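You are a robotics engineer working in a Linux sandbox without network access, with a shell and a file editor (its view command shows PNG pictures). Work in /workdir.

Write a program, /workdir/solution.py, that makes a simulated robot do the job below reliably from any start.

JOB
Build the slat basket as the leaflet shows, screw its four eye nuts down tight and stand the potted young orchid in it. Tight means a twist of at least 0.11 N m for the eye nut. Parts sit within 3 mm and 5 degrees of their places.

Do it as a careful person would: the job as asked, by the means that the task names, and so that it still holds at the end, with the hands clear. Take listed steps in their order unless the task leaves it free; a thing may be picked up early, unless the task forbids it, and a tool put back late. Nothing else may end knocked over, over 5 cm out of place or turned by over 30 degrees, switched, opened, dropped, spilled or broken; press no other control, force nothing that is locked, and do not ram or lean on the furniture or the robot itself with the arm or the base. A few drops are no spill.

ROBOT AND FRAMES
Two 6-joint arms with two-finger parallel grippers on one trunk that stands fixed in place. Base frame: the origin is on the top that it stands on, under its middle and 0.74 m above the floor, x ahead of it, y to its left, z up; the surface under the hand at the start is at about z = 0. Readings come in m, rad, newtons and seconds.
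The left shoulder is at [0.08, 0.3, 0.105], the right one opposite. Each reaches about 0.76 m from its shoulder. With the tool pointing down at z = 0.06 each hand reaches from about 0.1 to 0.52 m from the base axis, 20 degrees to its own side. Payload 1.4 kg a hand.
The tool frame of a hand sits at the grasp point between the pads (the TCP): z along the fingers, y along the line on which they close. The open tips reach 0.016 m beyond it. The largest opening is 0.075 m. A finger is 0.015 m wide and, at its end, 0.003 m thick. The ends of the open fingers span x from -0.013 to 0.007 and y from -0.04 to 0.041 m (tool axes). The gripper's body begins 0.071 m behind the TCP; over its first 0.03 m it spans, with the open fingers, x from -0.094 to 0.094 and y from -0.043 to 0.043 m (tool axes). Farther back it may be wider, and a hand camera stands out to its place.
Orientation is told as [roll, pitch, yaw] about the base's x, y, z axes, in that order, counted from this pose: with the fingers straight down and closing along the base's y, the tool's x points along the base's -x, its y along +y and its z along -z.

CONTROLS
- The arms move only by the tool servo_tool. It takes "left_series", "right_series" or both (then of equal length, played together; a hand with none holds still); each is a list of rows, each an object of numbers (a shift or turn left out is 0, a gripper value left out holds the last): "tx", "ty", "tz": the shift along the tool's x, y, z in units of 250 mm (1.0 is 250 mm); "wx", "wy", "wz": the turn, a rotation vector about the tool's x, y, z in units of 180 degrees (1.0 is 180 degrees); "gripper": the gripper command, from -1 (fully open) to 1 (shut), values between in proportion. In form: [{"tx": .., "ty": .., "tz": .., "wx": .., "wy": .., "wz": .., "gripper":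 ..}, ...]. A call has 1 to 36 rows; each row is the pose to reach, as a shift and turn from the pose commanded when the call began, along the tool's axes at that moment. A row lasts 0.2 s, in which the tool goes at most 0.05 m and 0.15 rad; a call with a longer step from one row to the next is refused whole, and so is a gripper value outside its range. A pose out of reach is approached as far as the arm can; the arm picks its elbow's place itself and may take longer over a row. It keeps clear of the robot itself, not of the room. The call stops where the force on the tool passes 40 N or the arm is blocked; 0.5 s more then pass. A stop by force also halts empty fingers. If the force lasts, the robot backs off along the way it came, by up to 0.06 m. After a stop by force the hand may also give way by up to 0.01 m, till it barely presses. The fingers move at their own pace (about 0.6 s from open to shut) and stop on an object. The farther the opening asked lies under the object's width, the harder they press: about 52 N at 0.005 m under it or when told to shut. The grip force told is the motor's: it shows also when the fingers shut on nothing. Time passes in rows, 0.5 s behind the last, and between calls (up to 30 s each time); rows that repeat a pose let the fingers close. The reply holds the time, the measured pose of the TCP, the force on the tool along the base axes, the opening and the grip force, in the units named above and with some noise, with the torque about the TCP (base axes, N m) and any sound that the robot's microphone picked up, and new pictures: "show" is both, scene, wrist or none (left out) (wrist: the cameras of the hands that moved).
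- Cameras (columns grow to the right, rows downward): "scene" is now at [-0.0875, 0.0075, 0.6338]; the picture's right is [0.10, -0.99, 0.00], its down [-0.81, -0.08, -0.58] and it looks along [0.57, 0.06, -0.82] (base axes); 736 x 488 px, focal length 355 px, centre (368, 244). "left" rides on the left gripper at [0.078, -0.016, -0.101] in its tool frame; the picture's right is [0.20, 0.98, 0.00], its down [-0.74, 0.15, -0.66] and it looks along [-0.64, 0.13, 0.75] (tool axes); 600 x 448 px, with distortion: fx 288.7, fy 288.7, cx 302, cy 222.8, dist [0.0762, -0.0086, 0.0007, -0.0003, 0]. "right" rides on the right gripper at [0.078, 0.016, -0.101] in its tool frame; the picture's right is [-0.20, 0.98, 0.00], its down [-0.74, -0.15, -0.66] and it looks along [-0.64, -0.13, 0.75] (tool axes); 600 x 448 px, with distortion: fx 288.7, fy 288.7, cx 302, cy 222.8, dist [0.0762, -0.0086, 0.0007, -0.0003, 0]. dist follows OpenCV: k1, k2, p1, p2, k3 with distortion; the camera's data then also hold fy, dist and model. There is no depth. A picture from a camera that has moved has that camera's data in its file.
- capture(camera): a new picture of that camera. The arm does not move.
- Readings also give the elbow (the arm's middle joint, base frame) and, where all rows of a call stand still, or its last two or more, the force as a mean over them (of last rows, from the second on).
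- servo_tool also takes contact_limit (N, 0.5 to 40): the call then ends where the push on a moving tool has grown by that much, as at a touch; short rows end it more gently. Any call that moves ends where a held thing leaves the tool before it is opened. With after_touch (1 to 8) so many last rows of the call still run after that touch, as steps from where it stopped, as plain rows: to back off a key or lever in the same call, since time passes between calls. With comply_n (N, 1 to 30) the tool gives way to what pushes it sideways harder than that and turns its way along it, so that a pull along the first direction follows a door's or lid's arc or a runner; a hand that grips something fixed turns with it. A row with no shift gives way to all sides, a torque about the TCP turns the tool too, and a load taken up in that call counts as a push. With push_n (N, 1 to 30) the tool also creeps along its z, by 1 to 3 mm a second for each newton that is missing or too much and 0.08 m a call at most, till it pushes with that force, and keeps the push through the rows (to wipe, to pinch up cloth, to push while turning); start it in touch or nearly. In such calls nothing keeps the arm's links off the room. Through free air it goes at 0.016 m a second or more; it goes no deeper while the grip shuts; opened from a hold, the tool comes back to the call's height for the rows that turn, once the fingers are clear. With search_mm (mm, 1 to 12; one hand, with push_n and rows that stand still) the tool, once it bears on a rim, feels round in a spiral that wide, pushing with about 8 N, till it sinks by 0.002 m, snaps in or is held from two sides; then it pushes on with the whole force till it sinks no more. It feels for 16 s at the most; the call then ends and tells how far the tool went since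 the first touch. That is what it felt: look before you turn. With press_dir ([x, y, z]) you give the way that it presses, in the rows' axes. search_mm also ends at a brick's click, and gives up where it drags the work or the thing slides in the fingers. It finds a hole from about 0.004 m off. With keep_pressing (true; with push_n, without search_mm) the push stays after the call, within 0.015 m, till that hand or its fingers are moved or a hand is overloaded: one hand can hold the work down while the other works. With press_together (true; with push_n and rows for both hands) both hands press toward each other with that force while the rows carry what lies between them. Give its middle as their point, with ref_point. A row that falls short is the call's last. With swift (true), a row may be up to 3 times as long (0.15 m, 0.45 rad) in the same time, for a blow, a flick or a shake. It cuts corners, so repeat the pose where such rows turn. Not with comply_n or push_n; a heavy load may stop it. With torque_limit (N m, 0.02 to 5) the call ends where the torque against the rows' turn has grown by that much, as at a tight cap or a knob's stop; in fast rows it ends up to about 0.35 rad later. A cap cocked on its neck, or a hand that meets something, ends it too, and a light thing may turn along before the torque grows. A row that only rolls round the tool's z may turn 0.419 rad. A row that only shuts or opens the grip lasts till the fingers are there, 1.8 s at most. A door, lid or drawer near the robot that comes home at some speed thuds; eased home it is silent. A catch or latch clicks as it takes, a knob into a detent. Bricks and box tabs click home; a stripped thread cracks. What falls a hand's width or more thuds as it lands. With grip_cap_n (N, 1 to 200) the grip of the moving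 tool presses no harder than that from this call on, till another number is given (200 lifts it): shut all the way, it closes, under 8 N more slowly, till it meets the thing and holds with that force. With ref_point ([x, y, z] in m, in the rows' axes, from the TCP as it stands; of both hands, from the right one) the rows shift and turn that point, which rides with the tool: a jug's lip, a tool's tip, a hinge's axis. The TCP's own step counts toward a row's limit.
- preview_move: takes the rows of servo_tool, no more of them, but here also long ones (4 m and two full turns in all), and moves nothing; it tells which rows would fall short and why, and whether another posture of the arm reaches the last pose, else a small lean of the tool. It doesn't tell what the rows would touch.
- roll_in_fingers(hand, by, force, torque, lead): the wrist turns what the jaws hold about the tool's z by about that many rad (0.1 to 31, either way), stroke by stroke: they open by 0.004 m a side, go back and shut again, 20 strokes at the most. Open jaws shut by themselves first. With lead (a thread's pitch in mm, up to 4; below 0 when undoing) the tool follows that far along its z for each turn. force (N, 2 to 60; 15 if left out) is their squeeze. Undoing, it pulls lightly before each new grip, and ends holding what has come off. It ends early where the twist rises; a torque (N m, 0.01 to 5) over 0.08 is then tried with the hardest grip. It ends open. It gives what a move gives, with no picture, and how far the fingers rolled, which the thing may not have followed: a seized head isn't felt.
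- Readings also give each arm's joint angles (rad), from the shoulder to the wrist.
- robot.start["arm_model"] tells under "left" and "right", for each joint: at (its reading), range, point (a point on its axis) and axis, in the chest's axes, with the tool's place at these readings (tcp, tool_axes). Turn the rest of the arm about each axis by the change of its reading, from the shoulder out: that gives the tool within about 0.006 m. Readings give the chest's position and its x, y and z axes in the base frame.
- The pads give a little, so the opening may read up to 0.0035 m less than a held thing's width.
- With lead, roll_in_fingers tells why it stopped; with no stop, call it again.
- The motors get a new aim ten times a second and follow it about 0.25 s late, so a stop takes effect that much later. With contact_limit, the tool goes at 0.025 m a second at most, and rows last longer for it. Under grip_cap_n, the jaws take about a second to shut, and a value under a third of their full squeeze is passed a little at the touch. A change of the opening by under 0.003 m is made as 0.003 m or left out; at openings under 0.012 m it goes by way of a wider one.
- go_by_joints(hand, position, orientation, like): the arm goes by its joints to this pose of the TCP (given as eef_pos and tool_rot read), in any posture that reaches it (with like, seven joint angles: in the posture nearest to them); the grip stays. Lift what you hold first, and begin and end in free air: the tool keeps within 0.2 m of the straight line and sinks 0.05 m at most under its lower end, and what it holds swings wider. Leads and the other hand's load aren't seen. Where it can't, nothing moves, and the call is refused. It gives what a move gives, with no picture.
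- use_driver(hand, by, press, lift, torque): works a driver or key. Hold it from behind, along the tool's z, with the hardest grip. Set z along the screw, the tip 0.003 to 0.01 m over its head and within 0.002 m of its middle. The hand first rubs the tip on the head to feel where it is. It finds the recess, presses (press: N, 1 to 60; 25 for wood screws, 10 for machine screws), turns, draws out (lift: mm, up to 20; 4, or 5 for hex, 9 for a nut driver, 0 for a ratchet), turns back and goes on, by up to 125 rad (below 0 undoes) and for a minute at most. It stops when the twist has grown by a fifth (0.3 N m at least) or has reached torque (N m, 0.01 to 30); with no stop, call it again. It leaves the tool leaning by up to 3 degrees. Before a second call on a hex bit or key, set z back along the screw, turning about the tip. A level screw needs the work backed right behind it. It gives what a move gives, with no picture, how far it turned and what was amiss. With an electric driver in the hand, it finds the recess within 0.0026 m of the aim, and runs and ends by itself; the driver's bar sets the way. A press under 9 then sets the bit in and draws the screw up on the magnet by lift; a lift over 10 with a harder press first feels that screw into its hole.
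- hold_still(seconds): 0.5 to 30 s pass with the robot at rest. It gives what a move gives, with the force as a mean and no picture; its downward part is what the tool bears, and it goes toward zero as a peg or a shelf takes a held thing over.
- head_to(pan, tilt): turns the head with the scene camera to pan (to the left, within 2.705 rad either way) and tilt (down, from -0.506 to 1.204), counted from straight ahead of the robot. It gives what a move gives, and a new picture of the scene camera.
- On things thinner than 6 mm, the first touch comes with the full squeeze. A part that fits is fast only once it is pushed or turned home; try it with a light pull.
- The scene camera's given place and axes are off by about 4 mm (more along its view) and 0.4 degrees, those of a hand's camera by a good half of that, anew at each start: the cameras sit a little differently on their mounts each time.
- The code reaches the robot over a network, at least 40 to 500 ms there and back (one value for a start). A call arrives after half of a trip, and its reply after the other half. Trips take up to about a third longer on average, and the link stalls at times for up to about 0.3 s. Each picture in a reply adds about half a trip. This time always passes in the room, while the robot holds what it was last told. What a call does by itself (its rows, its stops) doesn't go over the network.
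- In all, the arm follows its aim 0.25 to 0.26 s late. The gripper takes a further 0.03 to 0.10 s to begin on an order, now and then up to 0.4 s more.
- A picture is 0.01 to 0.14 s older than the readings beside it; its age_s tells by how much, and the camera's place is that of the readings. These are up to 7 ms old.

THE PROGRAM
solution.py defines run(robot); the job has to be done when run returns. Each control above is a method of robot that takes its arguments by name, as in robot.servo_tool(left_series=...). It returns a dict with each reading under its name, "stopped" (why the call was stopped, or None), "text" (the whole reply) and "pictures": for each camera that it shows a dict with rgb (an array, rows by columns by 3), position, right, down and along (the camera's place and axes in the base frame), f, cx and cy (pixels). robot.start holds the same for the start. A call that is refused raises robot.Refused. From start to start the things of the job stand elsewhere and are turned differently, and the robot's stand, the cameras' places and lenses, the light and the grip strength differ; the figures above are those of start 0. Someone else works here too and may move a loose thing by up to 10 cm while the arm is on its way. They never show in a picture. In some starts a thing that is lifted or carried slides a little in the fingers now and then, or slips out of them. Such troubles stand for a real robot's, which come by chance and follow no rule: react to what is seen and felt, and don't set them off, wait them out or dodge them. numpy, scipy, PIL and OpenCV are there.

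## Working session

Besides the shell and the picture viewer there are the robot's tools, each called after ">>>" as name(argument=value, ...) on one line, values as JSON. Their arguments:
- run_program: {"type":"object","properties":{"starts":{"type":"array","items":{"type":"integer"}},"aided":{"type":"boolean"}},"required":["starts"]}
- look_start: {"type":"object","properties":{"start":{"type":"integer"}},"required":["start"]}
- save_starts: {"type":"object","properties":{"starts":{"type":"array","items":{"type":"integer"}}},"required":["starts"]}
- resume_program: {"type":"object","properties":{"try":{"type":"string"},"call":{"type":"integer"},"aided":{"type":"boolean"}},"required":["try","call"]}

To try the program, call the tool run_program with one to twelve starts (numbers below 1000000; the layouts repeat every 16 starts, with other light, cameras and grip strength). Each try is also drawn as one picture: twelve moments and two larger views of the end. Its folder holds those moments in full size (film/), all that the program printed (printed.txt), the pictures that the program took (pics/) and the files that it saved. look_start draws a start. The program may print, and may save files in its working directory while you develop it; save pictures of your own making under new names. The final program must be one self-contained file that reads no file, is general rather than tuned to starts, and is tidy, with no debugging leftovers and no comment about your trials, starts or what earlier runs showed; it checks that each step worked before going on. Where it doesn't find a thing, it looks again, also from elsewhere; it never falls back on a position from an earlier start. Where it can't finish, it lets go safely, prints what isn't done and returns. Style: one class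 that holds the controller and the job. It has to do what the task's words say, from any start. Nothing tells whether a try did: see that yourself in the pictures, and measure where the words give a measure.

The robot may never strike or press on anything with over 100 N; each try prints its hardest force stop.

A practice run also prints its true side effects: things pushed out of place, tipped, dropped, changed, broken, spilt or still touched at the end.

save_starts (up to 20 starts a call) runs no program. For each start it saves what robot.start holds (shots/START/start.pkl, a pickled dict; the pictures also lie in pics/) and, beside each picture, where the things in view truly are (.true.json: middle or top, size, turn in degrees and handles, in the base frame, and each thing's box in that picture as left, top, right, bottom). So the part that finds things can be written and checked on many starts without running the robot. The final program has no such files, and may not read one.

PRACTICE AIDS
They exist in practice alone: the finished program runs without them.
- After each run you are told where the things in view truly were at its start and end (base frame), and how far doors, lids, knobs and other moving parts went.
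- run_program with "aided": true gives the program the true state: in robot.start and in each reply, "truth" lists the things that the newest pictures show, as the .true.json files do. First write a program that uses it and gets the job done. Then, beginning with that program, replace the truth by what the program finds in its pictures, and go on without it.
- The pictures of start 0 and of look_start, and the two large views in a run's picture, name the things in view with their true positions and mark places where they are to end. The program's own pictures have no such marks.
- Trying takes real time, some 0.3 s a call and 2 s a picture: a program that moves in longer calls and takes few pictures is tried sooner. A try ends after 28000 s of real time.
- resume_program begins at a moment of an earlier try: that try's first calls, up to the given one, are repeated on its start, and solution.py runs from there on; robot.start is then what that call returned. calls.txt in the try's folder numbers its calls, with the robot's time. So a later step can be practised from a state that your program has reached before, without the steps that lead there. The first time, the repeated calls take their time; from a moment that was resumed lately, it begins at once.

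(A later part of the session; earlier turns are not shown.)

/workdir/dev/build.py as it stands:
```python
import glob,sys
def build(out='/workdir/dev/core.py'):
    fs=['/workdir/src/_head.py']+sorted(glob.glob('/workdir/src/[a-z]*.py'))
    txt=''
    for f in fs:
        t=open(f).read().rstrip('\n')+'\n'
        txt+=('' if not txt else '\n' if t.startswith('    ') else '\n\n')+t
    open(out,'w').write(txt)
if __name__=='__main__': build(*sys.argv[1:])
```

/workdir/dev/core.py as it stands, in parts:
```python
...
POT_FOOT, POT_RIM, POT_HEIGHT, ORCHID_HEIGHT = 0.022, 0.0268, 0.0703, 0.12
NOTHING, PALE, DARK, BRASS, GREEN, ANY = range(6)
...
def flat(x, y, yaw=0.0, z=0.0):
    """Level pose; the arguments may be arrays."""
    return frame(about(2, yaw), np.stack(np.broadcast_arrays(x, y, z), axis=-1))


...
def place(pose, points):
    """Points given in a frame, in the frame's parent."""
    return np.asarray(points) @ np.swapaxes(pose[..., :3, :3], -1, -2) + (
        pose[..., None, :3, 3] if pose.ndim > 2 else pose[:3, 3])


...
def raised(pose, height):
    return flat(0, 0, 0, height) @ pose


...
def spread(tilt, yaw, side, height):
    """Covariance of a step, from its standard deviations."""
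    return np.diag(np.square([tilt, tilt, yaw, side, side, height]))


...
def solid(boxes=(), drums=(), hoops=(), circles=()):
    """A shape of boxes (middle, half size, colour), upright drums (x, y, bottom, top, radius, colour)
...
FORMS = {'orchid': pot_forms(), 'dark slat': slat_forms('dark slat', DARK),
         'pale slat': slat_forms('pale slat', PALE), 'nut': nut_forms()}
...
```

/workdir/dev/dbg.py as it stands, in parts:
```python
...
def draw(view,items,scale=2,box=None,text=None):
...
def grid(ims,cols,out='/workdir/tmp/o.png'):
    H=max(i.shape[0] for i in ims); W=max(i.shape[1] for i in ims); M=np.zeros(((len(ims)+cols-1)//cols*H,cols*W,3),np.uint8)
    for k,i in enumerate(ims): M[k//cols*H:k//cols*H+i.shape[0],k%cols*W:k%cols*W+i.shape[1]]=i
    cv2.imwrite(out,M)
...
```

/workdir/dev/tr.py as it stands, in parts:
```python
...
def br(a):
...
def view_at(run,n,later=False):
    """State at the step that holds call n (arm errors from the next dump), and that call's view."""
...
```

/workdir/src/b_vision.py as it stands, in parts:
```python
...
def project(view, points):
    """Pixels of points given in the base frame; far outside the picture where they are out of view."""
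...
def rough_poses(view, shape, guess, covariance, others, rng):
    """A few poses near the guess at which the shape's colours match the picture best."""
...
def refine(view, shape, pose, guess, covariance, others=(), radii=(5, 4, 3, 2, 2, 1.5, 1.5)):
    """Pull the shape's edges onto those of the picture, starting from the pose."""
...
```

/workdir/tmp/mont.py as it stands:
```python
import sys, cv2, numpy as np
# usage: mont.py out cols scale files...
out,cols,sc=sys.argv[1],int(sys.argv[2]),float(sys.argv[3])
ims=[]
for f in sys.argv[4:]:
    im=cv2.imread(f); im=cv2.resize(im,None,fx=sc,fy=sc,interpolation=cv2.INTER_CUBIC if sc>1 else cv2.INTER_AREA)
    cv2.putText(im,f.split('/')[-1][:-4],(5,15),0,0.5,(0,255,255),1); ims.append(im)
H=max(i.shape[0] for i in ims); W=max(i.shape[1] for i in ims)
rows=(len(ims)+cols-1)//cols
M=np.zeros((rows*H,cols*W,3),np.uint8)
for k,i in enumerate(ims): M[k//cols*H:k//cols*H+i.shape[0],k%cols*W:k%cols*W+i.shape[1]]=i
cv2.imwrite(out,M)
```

```bash
cd /workdir; cat dev/tr.py; cat dev/ed.py; cat tmp/lg; cat dev/dbg.py; ls runs/033_start20 | head -50; cat solution.py
```

```text
"""Tracing harness for development tries."""
from exp import watchdog, quiet, readlog
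from dbg import *
import core, sys, time, traceback, functools
ALLF=[f for fs in FORMS.values() for f in fs]+[FLOOR]
class Pk(pickle.Pickler):
    def persistent_id(s,o):
        for k,f in enumerate(ALLF):
            if o is f: return ('f',k)
            if o is f.shape: return ('s',k)
class Up(pickle.Unpickler):
    def persistent_load(s,p): return ALLF[p[1]] if p[0]=='f' else ALLF[p[1]].shape
def ps(P):
    return '(%.1f,%.1f,%.1f y%.0f t%.0f)'%(*(P[:3,3]*1000),np.degrees(yaw_of(P)),np.degrees(np.arccos(np.clip(abs(P[2,2]),0,1))))
def br(a):
    if isinstance(a,np.ndarray) and a.shape==(4,4): return ps(a)
    if isinstance(a,SimpleNamespace):
        if hasattr(a,'form'): return a.form.kind+('~' if a.form.becomes else '')+(ps(a.pose) if a.pose is not None else '')
        if hasattr(a,'edges') and hasattr(a,'pose'): return show(a)+ps(a.pose)
        if hasattr(a,'rgb'): return 'view'
        return getattr(a,'kind','ns')
    if isinstance(a,(tuple,list)): return '['+' '.join(map(br,a))[:400]+']'
    if isinstance(a,(float,np.floating)): return '%.4f'%a
    if isinstance(a,np.ndarray): return str(a.round(4).ravel()[:6])
    if callable(a): return 'fn'
    return str(a)
class T(BasketBuilder):
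    n=0; depth=0; truth=None; notes=()
    def p(s,*a): print('%4d %6.1f'%(s.n,s.reply['time_s']),' '*s.depth+' '.join(map(str,a)))
    def call(s,control,**kw):
        r=super().call(control,**kw); s.n+=1
        if r.get('truth'): s.truth=r['truth']
        slim={k:v for k,v in r.items() if k not in('pictures','text','arm_model')}
        with open('log.pkl','ab') as f: pickle.dump((s.n,control,{k:v for k,v in kw.items() if 'series' not in k},slim),f)
        h=next((h for h in HANDS if h+'_series' in kw),None)
        if h:
            std=('time_s','left_','right_','chest','head pan')
            ex=[l[:160] for l in r['text'].split('\n') if l and not l.startswith(std) and 'joints allow' not in l and 'picture' not in l and 'stops so far' not in l]
            rows=kw[h+'_series']
            s.p('.',h[0].upper(),len(rows),{k:v for k,v in kw.items() if 'series' not in k and k!='show'} or '',ps(s.tool(h)),'F',r[h+'_force'],'Tz',r[h+'_wrist_torque'][2],'w',r[h+'_grip_width'],ex or '')
        return r
    def shot(s,view,items,text):
        cv2.imwrite('v%04d_%s.jpg'%(s.n,text.split()[0]),draw(view,items,scale=1.5,text='%d %s'%(s.n,text)),[1,85])
    def true_near(s,kind,pose):
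        if not s.truth: return ''
        key={'nut':'eye nut'}.get(kind,kind); c=place(pose,[0,0,0.0183 if kind=='nut' else 0])
        T_=[t for t in s.truth if key in t['name']]
        if not T_: return ''
        t=min(T_,key=lambda t:norm(c[:2]-t['centre'][:2]))
        return 'TRUE d(%.1f,%.1f) z%.1f yaw%.0f tilt%.0f'%(*(1000*(c[:2]-t['centre'][:2])),1000*t['centre'][2],t['yaw'],t['tilt'])
    def sight(s,view,thing,*a,**k):
        fit=super().sight(view,thing,*a,**k); P=fit.pose if fit else thing.pose
        s.p('sight',thing.form.kind,br(fit),'moved',(offset(thing.pose,P)[3:]*1000).round(1),s.true_near(thing.form.kind,P))
        load=s.arms[view.hand].load
        s.shot(view,[(thing.shape,P)]+([(load.shape,view.tool@load.held)] if load else []),thing.form.kind.split()[-1]+' '+show(fit)); return fit
    def sight_load(s,view):
        load=s.arms[view.hand].load; old=load.held; ok=super().sight_load(view); e=offset(old,load.held)
        s.p('sight_load',bool(ok),np.degrees(e[:3]).round(1),(e[3:]*1000).round(1))
        s.shot(view,[(load.shape,view.tool@load.held)],'load %s'%bool(ok)); return ok
    def find_parts(s,view,*a,**k):
        op=view.open.copy(); r=super().find_parts(view,*a,**k); view=SimpleNamespace(**{**view.__dict__,'open':op})
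        s.p('parts',[br(p)+'%.2f'%getattr(p,'merit',0) for p in s.parts],'missing',[s.missing(k) for k in COUNTS])
        s.shot(view,[(t.shape,t.pose) for t in s.things()],'parts'); return r
    def turned_over(s,view,thing):
        if 'slat' in thing.form.kind: s.p('holes',holes_show(view,thing.pose))
        return super().turned_over(view,thing)
    def dump(s):
        with open('st%04d.pkl'%s.n,'wb') as f: Pk(f).dump({k:({a:b for a,b in v.items() if a!='pictures'} if k=='reply' else v) for k,v in s.__dict__.items() if k!='robot'})
def traced(name):
    f=getattr(BasketBuilder,name)
    @functools.wraps(f)
    def g(s,*a,**k):
        if name in STEP: s.dump()
        s.p('>',name,*map(br,a)); s.depth+=1; t0=time.process_time()
        try: r=f(s,*a,**k)
        except Exception as e:
            if not getattr(e,'told',0):
                e.told=1; s.p('!!',type(e).__name__,str(e)[:300]); s.notes+=('%d %s: %s'%(s.n,name,str(e)[:90]),)
                if not isinstance(e,Setback): traceback.print_exc(file=sys.stdout)
            raise
        finally: s.depth-=1
        if r is not None: s.p('<',name,br(r),'cpu %.1f'%(time.process_time()-t0))
        return r
    setattr(T,name,g)
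STEP=('resume_nut','set_up_floor','add','survey','put_down')
for name in STEP+('calibrate','search','take','grasp','lay','choose_site','choose_grip','choose_way','choose_spot','compare','onto_rods','thread_slat','screw','stand_orchid','lower','park','gauge','inspect','find_basket'):
    if hasattr(BasketBuilder,name): traced(name)
def go(robot,limit=4000,resume=None,cls=None,hack=None):
    watchdog(limit); real=sys.stdout; quiet(); t0=time.time(); cls=cls or T
    if resume:
        s=cls.__new__(cls); s.__dict__.update(Up(open('/workdir/runs/'+resume,'rb')).load()); s.robot=robot; s.reply={**s.reply,**robot.start,'pictures':{}}; s.notes=()
        s.basket.__dict__.setdefault('loose',False)
    else: s=cls(robot)
    if hack: hack(s)
    try: s.build()
    except BaseException: traceback.print_exc(file=sys.stdout); s.notes+=(traceback.format_exc()[-300:],)
    sys.stdout=real; print('calls',s.n,'sim %.0f real %.0f'%(s.reply['time_s'],time.time()-t0),'left',s.unused); print('\n'.join(s.notes[:12]))
def state(f):
    s=BasketBuilder.__new__(BasketBuilder); s.__dict__.update(Up(open(f,'rb')).load()); return s
def view_at(run,n,later=False):
    """State at the step that holds call n (arm errors from the next dump), and that call's view."""
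    import glob
    d=glob.glob('/workdir/runs/%s*'%run)[0]; L=readlog(d+'/log.pkl'); S=sorted(glob.glob(d+'/st*.pkl')); at=[int(f[-8:-4]) for f in S]
    k=max(i for i,a in enumerate(at) if a<n); s=state(S[k]); nx=state(S[min(k+1,len(S)-1)])
    for h in HANDS:
        s.arms[h]=nx.arms[h]; s.arms[h].__dict__.setdefault('shift',np.zeros(3)); s.arms[h].__dict__.setdefault('shunned',[]); s.arms[h].load=None
    P=[f for f in sorted(glob.glob(d+'/pics/*.png'),key=lambda f:int(os.path.basename(f).split('_')[0])) if not os.path.basename(f).startswith('000')]
    C=[e for e in L if e[1] in('head_to','capture') or e[2].get('show')=='wrist']
    i=[e[0] for e in C].index(n); cam=P[i].split('_')[-1][:-4]; pic=load(P[i]); s.reply={**C[i][3],'pictures':{cam:pic}}
    if cam=='scene':
        v=make_view(pic,picture_pose(pic)); s.hide_robot(v)
    else: v=s.look(cam)
    return s,v
def sub(p,a,b):
    s=open('/workdir/'+p).read(); assert s.count(a)==1,(p,s.count(a),a); open('/workdir/'+p,'w').write(s.replace(a,b))
def fn(p,name,new):
    """Replace a function or method (up to the next def/section at the same or lower depth)."""
    import re
    s=open('/workdir/'+p).read(); m=re.search(r'^( *)def %s\('%name,s,re.M); assert m,name
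    e=re.search(r'^ {0,%d}(def |# ---|class |[A-Z_]+ = )'%len(m.group(1)),s[m.end():],re.M); j=m.end()+e.start() if e else len(s)
    old=s[m.start():j]; tail=old[len(old.rstrip('\n')):]
    open('/workdir/'+p,'w').write(s[:m.start()]+(new.strip('\n')+tail if new.strip() else '')+s[j:])
#!/bin/bash
# lg run from to [all]
f=$(ls -d /workdir/runs/$1*)/out.txt
awk -v a=$2 -v b=$3 '$1+0>=a && $1+0<=b' $f | grep -v -e '> park' -e 'turned_over' | if [ -z "$4" ]; then grep -v '^ *[0-9]* *[0-9.]*  *\. '; else cat; fi | cut -c1-${W:-210}
import os; os.environ.setdefault('OMP_NUM_THREADS','1'); os.environ.setdefault('OPENBLAS_NUM_THREADS','1')
from core import *
import json, pickle
np.set_printoptions(suppress=True,linewidth=170,precision=4)
def load(f):
    d=json.load(open(f[:-4]+'.json')); d['rgb']=cv2.imread(f)[:,:,::-1].copy(); return d
def draw(view,items,scale=2,box=None,text=None):
    im=cv2.resize(np.clip(view.rgb[:,:,::-1],0,255).astype(np.uint8),None,fx=scale,fy=scale,interpolation=cv2.INTER_CUBIC)
    cs,_=cv2.findContours(cv2.resize(view.open,None,fx=scale,fy=scale,interpolation=cv2.INTER_NEAREST),cv2.RETR_LIST,cv2.CHAIN_APPROX_SIMPLE); cv2.drawContours(im,cs,-1,(255,128,0),1)
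    for k,(shape,pose) in enumerate(items):
        P=place(pose,outline(shape,place(inv(pose),view.pose[:3,3]))[0])
        if len(P)==0: continue
        P=P[in_sight(view,P)] 
        for u in project(view,P): cv2.circle(im,tuple(np.round((u+0.5)*scale-0.5).astype(int)),1,[(255,0,255),(255,255,0),(0,0,255)][k%3],-1)
    if box is not None:
        x,y,w,h=[int(v*scale) for v in box]; im=cv2.copyMakeBorder(im,h,h,w,w,0)[y+h:y+2*h,x+w:x+2*w].copy()
    if text: cv2.putText(im,text,(4,14),0,0.45,(0,255,255),1)
    return im
def grid(ims,cols,out='/workdir/tmp/o.png'):
    H=max(i.shape[0] for i in ims); W=max(i.shape[1] for i in ims); M=np.zeros(((len(ims)+cols-1)//cols*H,cols*W,3),np.uint8)
    for k,i in enumerate(ims): M[k//cols*H:k//cols*H+i.shape[0],k%cols*W:k%cols*W+i.shape[1]]=i
    cv2.imwrite(out,M)
def show(fit): return 'none' if fit is None else 'n%d e%.2f c%.2f s%.1f'%(fit.count,fit.edges,fit.colour,fit.surprise)
calls.txt
film
film.png
log.pkl
out.txt
pics
printed.txt
solution.py
st0194.pkl
st0196.pkl
st0197.pkl
st0199.pkl
st0200.pkl
st0202.pkl
v0196_parts.jpg
v0197_orchid.jpg
v0197_parts.jpg
v0199_parts.jpg
v0200_orchid.jpg
v0200_parts.jpg
v0202_parts.jpg
v0203_orchid.jpg
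v0204_orchid.jpg
v0208_load.jpg
v0209_floor.jpg
v0209_load.jpg
v0210_floor.jpg
v0210_load.jpg
v0211_floor.jpg
v0211_load.jpg
v0213_floor.jpg
v0213_load.jpg
v0219_floor.jpg
v0219_orchid.jpg
import sys; sys.path.insert(0,'/workdir/dev')
def run(robot):
    from tr import go
    def hack(s):
        ns=s.next_step
        s.__class__.next_step=lambda s:(s.add,'orchid') if s.unused['orchid'] else None
    go(robot,300,'030_start20/st0194.pkl',hack=hack)
```

```bash
cd /workdir; python3 tmp/mont.py tmp/o.png 2 0.9 runs/033_start20/v0197_orchid.jpg runs/033_start20/v0200_orchid.jpg runs/033_start20/v0203_orchid.jpg runs/033_start20/v0219_orchid.jpg
```

```text
(no output)
```

View /workdir/tmp/o.png

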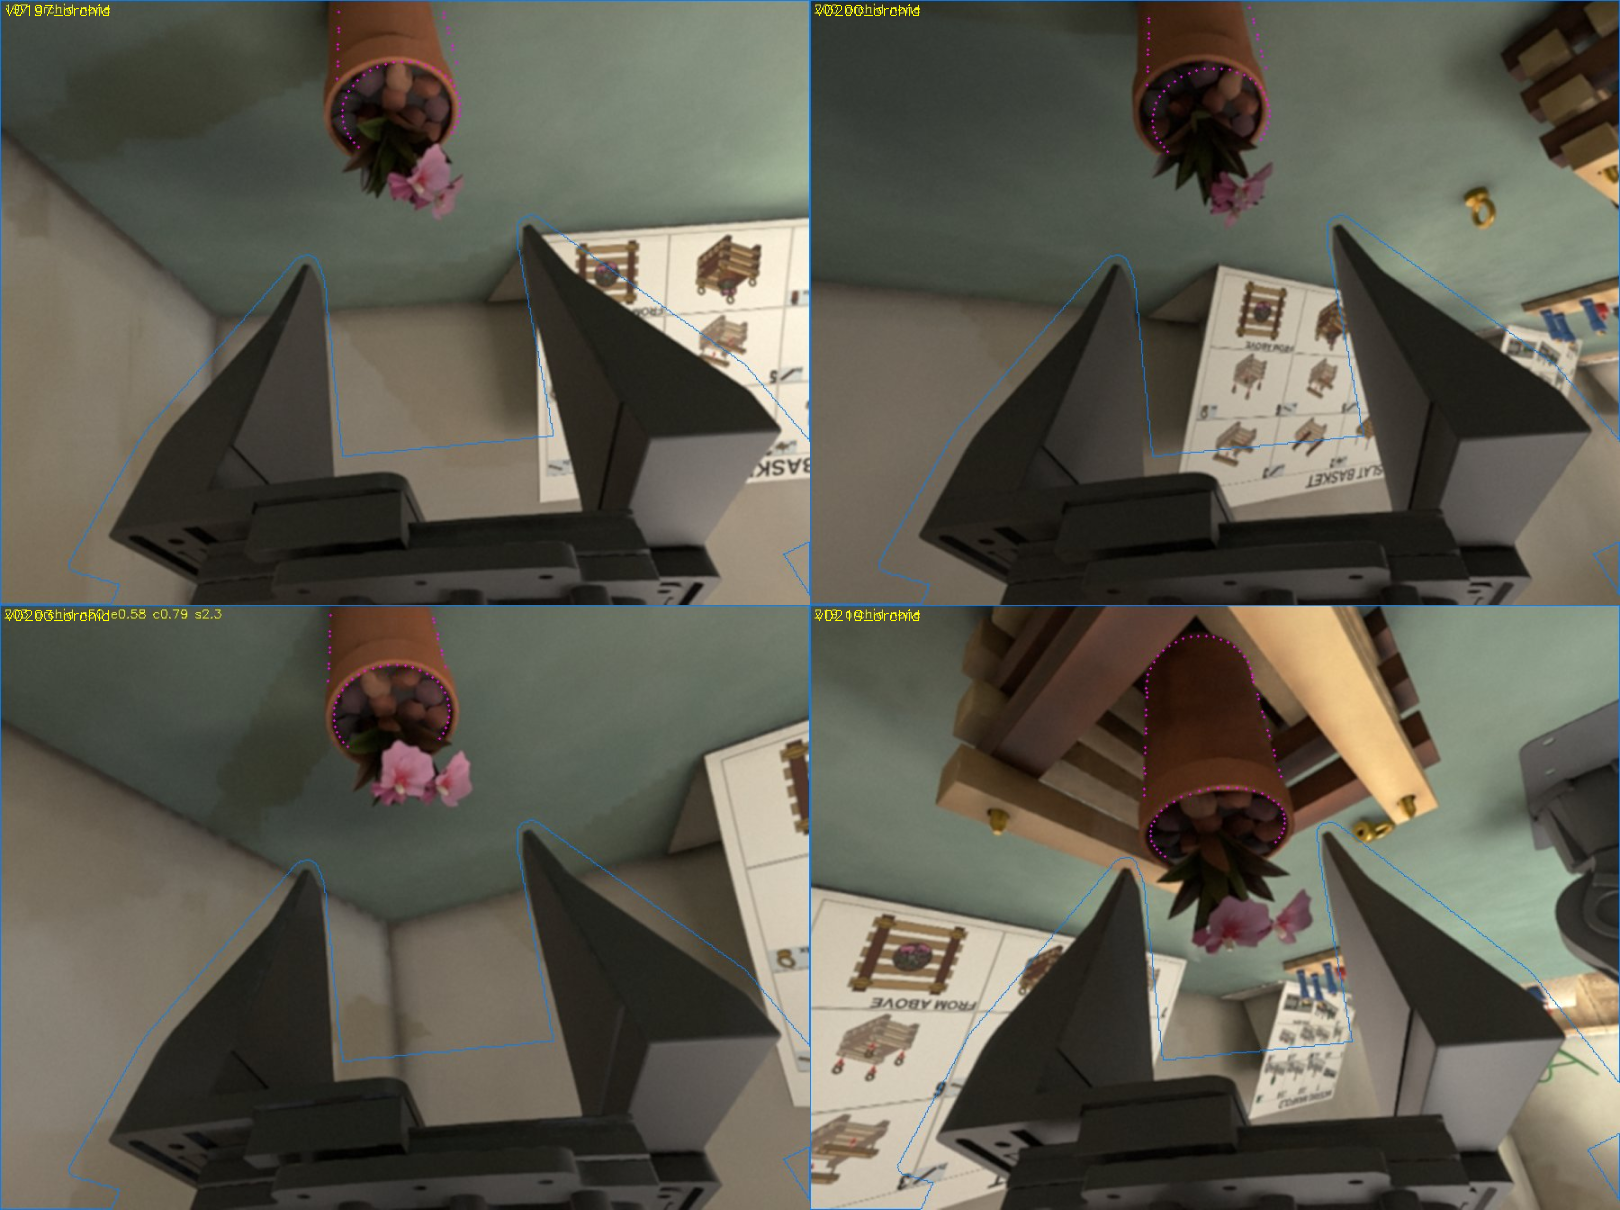

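```bash
cd /workdir/dev; python3 build.py; cat > ../tmp/pot1.py <<'E'
import sys; sys.path.insert(0,'/workdir/dev')
from tr import *
ims=[]
for n in (197,203,204,208,219):
    s,v=view_at('033',n)
    pot=FORMS['orchid'][0]
    P=flat(0.3277,-0.2336,0,-0.001) if n<208 else flat(0.1987,0.0009,0,0.031)
    if n==208: P=raised(flat(0.3277,-0.2336),0.03)
    doubt=spread(0.01,0.01,0.006,0.004)
    st=[P]+rough_poses(v,pot.shape,P,doubt,(),np.random.default_rng(0))
    fits=[refine(v,pot.shape,a,P,doubt) for a in st]; print(n,[br(f) for f in fits])
    f=max(filter(None,fits),key=merit)
    c=project(v,place(f.pose,[0,0,0.045]))
    ims.append(draw(v,[(pot.shape,f.pose)],scale=3,box=(c[0]-85,max(c[1]-95,0),170,190)))
grid(ims,3)
E
python3 ../tmp/pot1.py
```

```text
197 ['n49 e0.65 c0.66 s2.2(323.9,-231.9,4.2 y-0 t0)', 'n49 e0.65 c0.66 s2.2(323.9,-231.9,4.2 y-0 t0)', 'n50 e0.54 c0.74 s2.8(329.5,-232.3,-5.4 y0 t1)', 'n50 e0.48 c0.74 s2.9(329.5,-232.3,-5.4 y0 t1)']
203 ['n50 e0.62 c0.62 s2.6(324.8,-230.6,4.8 y-0 t0)', 'n50 e0.62 c0.63 s2.6(324.8,-230.6,4.8 y-0 t0)', 'n50 e0.62 c0.63 s2.6(324.8,-230.6,4.8 y-0 t0)', 'n50 e0.50 c0.79 s1.9(328.2,-233.3,3.3 y0 t0)']
204 ['n83 e0.76 c0.82 s4.8(328.2,-233.8,-2.3 y-0 t1)', 'n80 e0.50 c0.86 s7.2(325.3,-232.6,3.2 y0 t1)', 'n83 e0.82 c0.82 s5.7(328.3,-233.9,-2.6 y-0 t1)', 'n80 e0.50 c0.86 s7.2(325.3,-232.6,3.3 y0 t1)']
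208 ['n79 e0.77 c0.84 s12.4(324.1,-234.0,32.8 y-0 t2)', 'n82 e0.87 c0.83 s9.2(325.2,-234.4,31.0 y-0 t2)', 'n79 e0.76 c0.83 s12.3(324.1,-234.0,32.9 y-0 t2)', 'n80 e0.64 c0.84 s2.2(326.2,-234.8,29.9 y-0 t1)']
219 ['n80 e0.61 c0.51 s8.3(196.5,-3.5,36.4 y-0 t1)', 'n80 e0.59 c0.51 s8.3(196.5,-3.5,36.4 y-0 t1)', 'n80 e0.61 c0.51 s8.5(196.5,-3.5,36.4 y-0 t1)', 'n84 e0.35 c0.45 s6.8(203.2,11.1,25.3 y-0 t1)']
```

View /workdir/tmp/o.png

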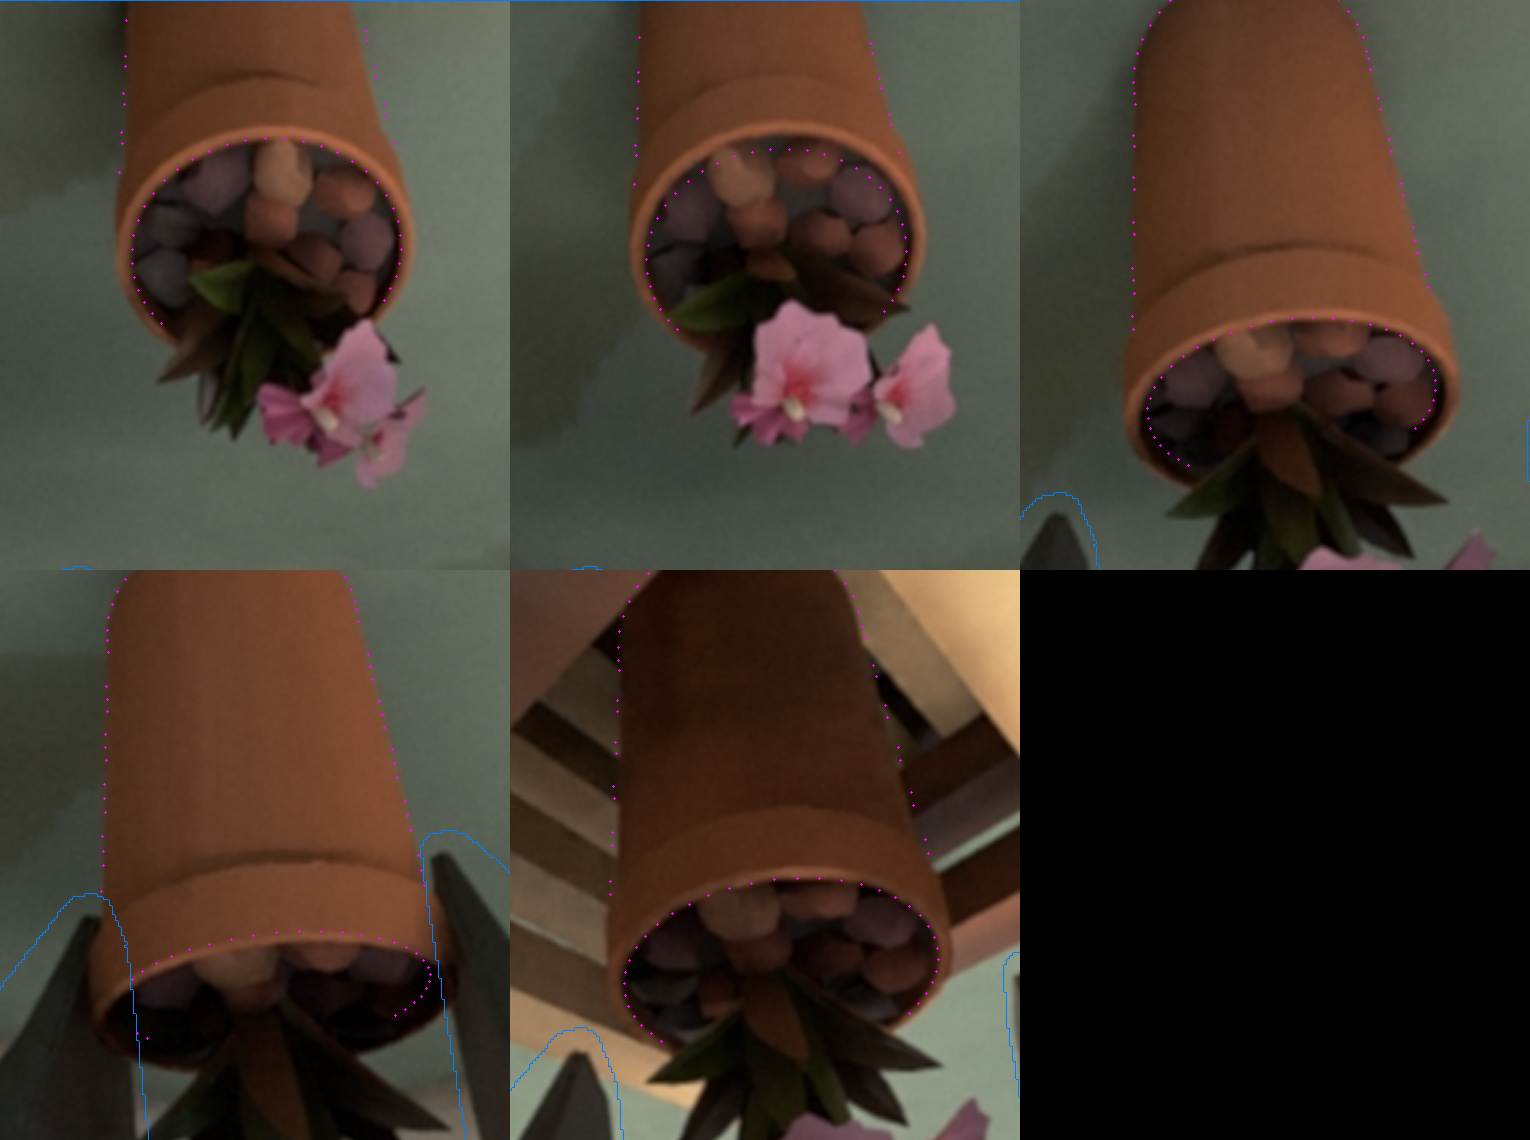

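```bash
cd /workdir/dev; cat > ../tmp/pot2.py <<'E'
import sys; sys.path.insert(0,'/workdir/dev')
from tr import *
from scipy.optimize import minimize
def shape(p):
    foot,slope,inner,rim,H,band=p
    wall = [(0, 0, z, z + band/6, foot + slope * (z + band/12), DARK) for z in np.arange(6) * band/6]
    top = [(0, 0, band, H, rim, DARK), (0,0,H-0.001,H+0.0001,inner,ANY),(0, 0, H, ORCHID_HEIGHT, 0.018, ANY)]
    return solid(drums=wall + top, circles=[(0, 0, 0, foot + 0.0003, -1, 1), (0, 0, H, inner+0.0001, 1, 0)])
V=[]
for n,P in ((197,flat(.327,-.233)),(200,flat(.327,-.233)),(203,flat(.3277,-.2336)),(204,flat(.3277,-.2336)),(208,flat(.3252,-.2344,0,.031)),(219,flat(0.1987,0.0009,0,0.031))):
    s,v=view_at('033',n); V.append((v,P))
doubt=spread(0.01,0.01,0.006,0.004)
def ev(p,draw_=False):
    sh=shape(p); out=[]; ims=[]
    for v,P in V:
        fits=[refine(v,sh,a,P,doubt) for a in [P]+rough_poses(v,sh,P,doubt,(),np.random.default_rng(0))]
        f=max(filter(None,fits),key=lambda f:f.edges); out.append(f)
        if draw_:
            c=project(v,place(f.pose,[0,0,0.045])); ims.append(draw(v,[(sh,f.pose)],scale=3,box=(c[0]-85,max(c[1]-95,0),170,190)))
    if draw_: grid(ims,3); print([br(f) for f in out])
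    return np.mean([f.edges for f in out]),[round(f.edges,2) for f in out]
base=[0.022,0.06,0.025,0.0268,0.0703,0.06]
for k,vals in ((2,(0.0245,0.025,0.0255)),(3,(0.0268,0.0273,0.0278)),(1,(0.05,0.06,0.07)),(0,(0.0215,0.022,0.0225)),(4,(0.069,0.0703,0.0715)),(2,(0.0245,0.025,0.0255,0.026))):
    r=[]
    for x in vals:
        p=list(base); p[k]=x; r.append(ev(p)); print(k,x,r[-1])
    base[k]=vals[int(np.argmax([a[0] for a in r]))]
print(base); ev(base,True)
E
python3 ../tmp/pot2.py; grep -A12 '"name": "potted\|orchid' ../shots/20/pics/000_scene.true.json | head -40
```

```text
2 0.0245 (np.float64(0.8137892411321221), [np.float64(0.88), np.float64(0.93), np.float64(0.88), np.float64(0.68), np.float64(0.84), np.float64(0.68)])
2 0.025 (np.float64(0.770131869992566), [np.float64(0.85), np.float64(0.85), np.float64(0.85), np.float64(0.71), np.float64(0.72), np.float64(0.65)])
2 0.0255 (np.float64(0.7201424259573664), [np.float64(0.77), np.float64(0.72), np.float64(0.78), np.float64(0.71), np.float64(0.75), np.float64(0.59)])
3 0.0268 (np.float64(0.8137892411321221), [np.float64(0.88), np.float64(0.93), np.float64(0.88), np.float64(0.68), np.float64(0.84), np.float64(0.68)])
3 0.0273 (np.float64(0.8399512835414616), [np.float64(0.95), np.float64(0.93), np.float64(0.83), np.float64(0.85), np.float64(0.81), np.float64(0.67)])
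3 0.0278 (np.float64(0.7579496010951013), [np.float64(0.83), np.float64(0.81), np.float64(0.74), np.float64(0.81), np.float64(0.78), np.float64(0.57)])
1 0.05 (np.float64(0.8145983959543281), [np.float64(0.95), np.float64(0.88), np.float64(0.83), np.float64(0.8), np.float64(0.7), np.float64(0.73)])
1 0.06 (np.float64(0.8399512835414616), [np.float64(0.95), np.float64(0.93), np.float64(0.83), np.float64(0.85), np.float64(0.81), np.float64(0.67)])
1 0.07 (np.float64(0.7252292726430657), [np.float64(0.83), np.float64(0.85), np.float64(0.71), np.float64(0.7), np.float64(0.64), np.float64(0.62)])
0 0.0215 (np.float64(0.8355874366081947), [np.float64(0.92), np.float64(0.86), np.float64(0.8), np.float64(0.84), np.float64(0.84), np.float64(0.75)])
0 0.022 (np.float64(0.8399512835414616), [np.float64(0.95), np.float64(0.93), np.float64(0.83), np.float64(0.85), np.float64(0.81), np.float64(0.67)])
0 0.0225 (np.float64(0.6907662926624759), [np.float64(0.78), np.float64(0.79), np.float64(0.67), np.float64(0.6), np.float64(0.7), np.float64(0.6)])
4 0.069 (np.float64(0.8179787967330138), [np.float64(0.97), np.float64(0.95), np.float64(0.84), np.float64(0.79), np.float64(0.7), np.float64(0.66)])
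4 0.0703 (np.float64(0.8399512835414616), [np.float64(0.95), np.float64(0.93), np.float64(0.83), np.float64(0.85), np.float64(0.81), np.float64(0.67)])
4 0.0715 (np.float64(0.8377436739505706), [np.float64(0.91), np.float64(0.91), np.float64(0.83), np.float64(0.84), np.float64(0.88), np.float64(0.66)])
2 0.0245 (np.float64(0.8399512835414616), [np.float64(0.95), np.float64(0.93), np.float64(0.83), np.float64(0.85), np.float64(0.81), np.float64(0.67)])
2 0.025 (np.float64(0.8613155635815916), [np.float64(0.97), np.float64(0.97), np.float64(0.9), np.float64(0.84), np.float64(0.72), np.float64(0.78)])
2 0.0255 (np.float64(0.7861229272519595), [np.float64(0.82), np.float64(0.8), np.float64(0.87), np.float64(0.77), np.float64(0.75), np.float64(0.7)])
2 0.026 (np.float64(0.6616801231051619), [np.float64(0.65), np.float64(0.68), np.float64(0.61), np.float64(0.71), np.float64(0.75), np.float64(0.58)])
[0.022, 0.06, 0.025, 0.0273, 0.0703, 0.06]
['n60 e0.97 c0.80 s2.3(328.9,-232.4,-1.4 y-0 t1)', 'n59 e0.97 c0.78 s1.4(328.2,-232.0,-1.9 y-0 t1)', 'n60 e0.90 c0.83 s3.1(329.1,-234.1,-0.4 y-0 t1)', 'n92 e0.84 c0.82 s10.0(327.6,-233.6,-1.5 y-0 t2)', 'n78 e0.72 c0.88 s20.5(323.8,-233.9,33.1 y-0 t3)', 'n91 e0.78 c0.54 s0.6(198.3,-1.2,33.0 y-0 t0)']
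{"time_s": 0.0, "things": [{"name": "slat basket floor", "centre": [0.385, 0.14, 0.049], "size": [0.134, 0.134, 0.097], "yaw": -80.0, "tilt": 0, "foot_top_z": [0.0, 0.097], "box": [335, 147, 396, 218]}, {"name": "dark slat", "centre": [0.334, 0.369, 0.008], "size": [0.134, 0.016, 0.015], "yaw": -86.0, "tilt": 0, "foot_top_z": [0.0, 0.015], "box": [242, 182, 298, 198]}, {"name": "dark slat", "centre": [0.375, 0.247, 0.008], "size": [0.134, 0.016, 0.015], "yaw": 175.0, "tilt": 0, "foot_top_z": [0.0, 0.015], "box": [309, 165, 337, 210]}, {"name": "pale slat", "centre": [0.209, 0.03, 0.008], "size": [0.134, 0.016, 0.015], "yaw": 128.0, "tilt": 0, "foot_top_z": [0.0, 0.015], "box": [366, 250, 426, 282]}, {"name": "pale slat", "centre": [0.111, -0.115, 0.008], "size": [0.134, 0.016, 0.015], "yaw": 139.0, "tilt": 0, "foot_top_z": [0.0, 0.015], "box": [430, 304, 489, 352]}, {"name": "dark slat", "centre": [0.456, 0.383, 0.008], "size": [0.134, 0.016, 0.015], "yaw": -86.0, "tilt": 0, "foot_top_z": [0.0, 0.015], "box": [258, 146, 310, 161]}, {"name": "dark slat", "centre": [0.503, 0.334, 0.008], "size": [0.134, 0.016, 0.015], "yaw": 100.0, "tilt": 0, "foot_top_z": [0.0, 0.015], "box": [282, 139, 333, 150]}, {"name": "pale slat", "centre": [0.443, -0.227, 0.008], "size": [0.134, 0.016, 0.015], "yaw": 113.0, "tilt": 0, "foot_top_z": [0.0, 0.015], "box": [494, 195, 552, 211]}, {"name": "pale slat", "centre": [0.449, 0.006, 0.008], "size": [0.134, 0.016, 0.015], "yaw": -24.0, "tilt": 0, "foot_top_z": [0.0, 0.015], "box": [408, 164, 443, 203]}, {"name": "potted young orchid", "centre": [0.328, -0.227, 0.06], "size": [0.054, 0.054, 0.12], "yaw": -163.0, "tilt": 0, "foot_top_z": [0.0, 0.12], "box": [510, 210, 552, 254]}, {"name": "eye nut", "centre": [0.225, 0.135, 0.006], "size": [0.028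, 0.017, 0.037], "yaw": -138.0, "tilt": 103, "foot_top_z": [-0.006, 0.018], "box": [343, 242, 360, 256]}, {"name": "eye nut", "centre": [0.147, 0.135, 0.006], "size": [0.028, 0.017, 0.037], "yaw": -66.0, "tilt": 103, "foot_top_z": [-0.006, 0.018], "box": [335, 271, 347, 289]}, {"name": "eye nut", "centre": [0.192, 0.217, 0.006], "size": [0.028, 0.017, 0.037], "yaw": -152.0, "tilt": 103, "foot_top_z": [-0.006, 0.018], "box": [303, 247, 320, 260]}, {"name": "blue mister", "centre": [0.401, 0.562, 0.042], "size": [0.016, 0.016, 0.071], "yaw": -90.0, "tilt": 0, "foot_top_z": [0.006, 0.077]}, {"name": "slat basket leaflet", "centre": [0.644, 0.15, 0.133], "size": [0.42, 0.193, 0.265], "yaw": -90.0, "tilt": 0, "foot_top_z": [0.0, 0.265], "box": [304, 0, 494, 160]}, {"name": "blue mister", "centre": [0.453, 0.562, 0.042], "size": [0.016, 0.016, 0.071], "yaw": -90.0, "tilt": 0, "foot_top_z": [0.006, 0.077]}]}
```

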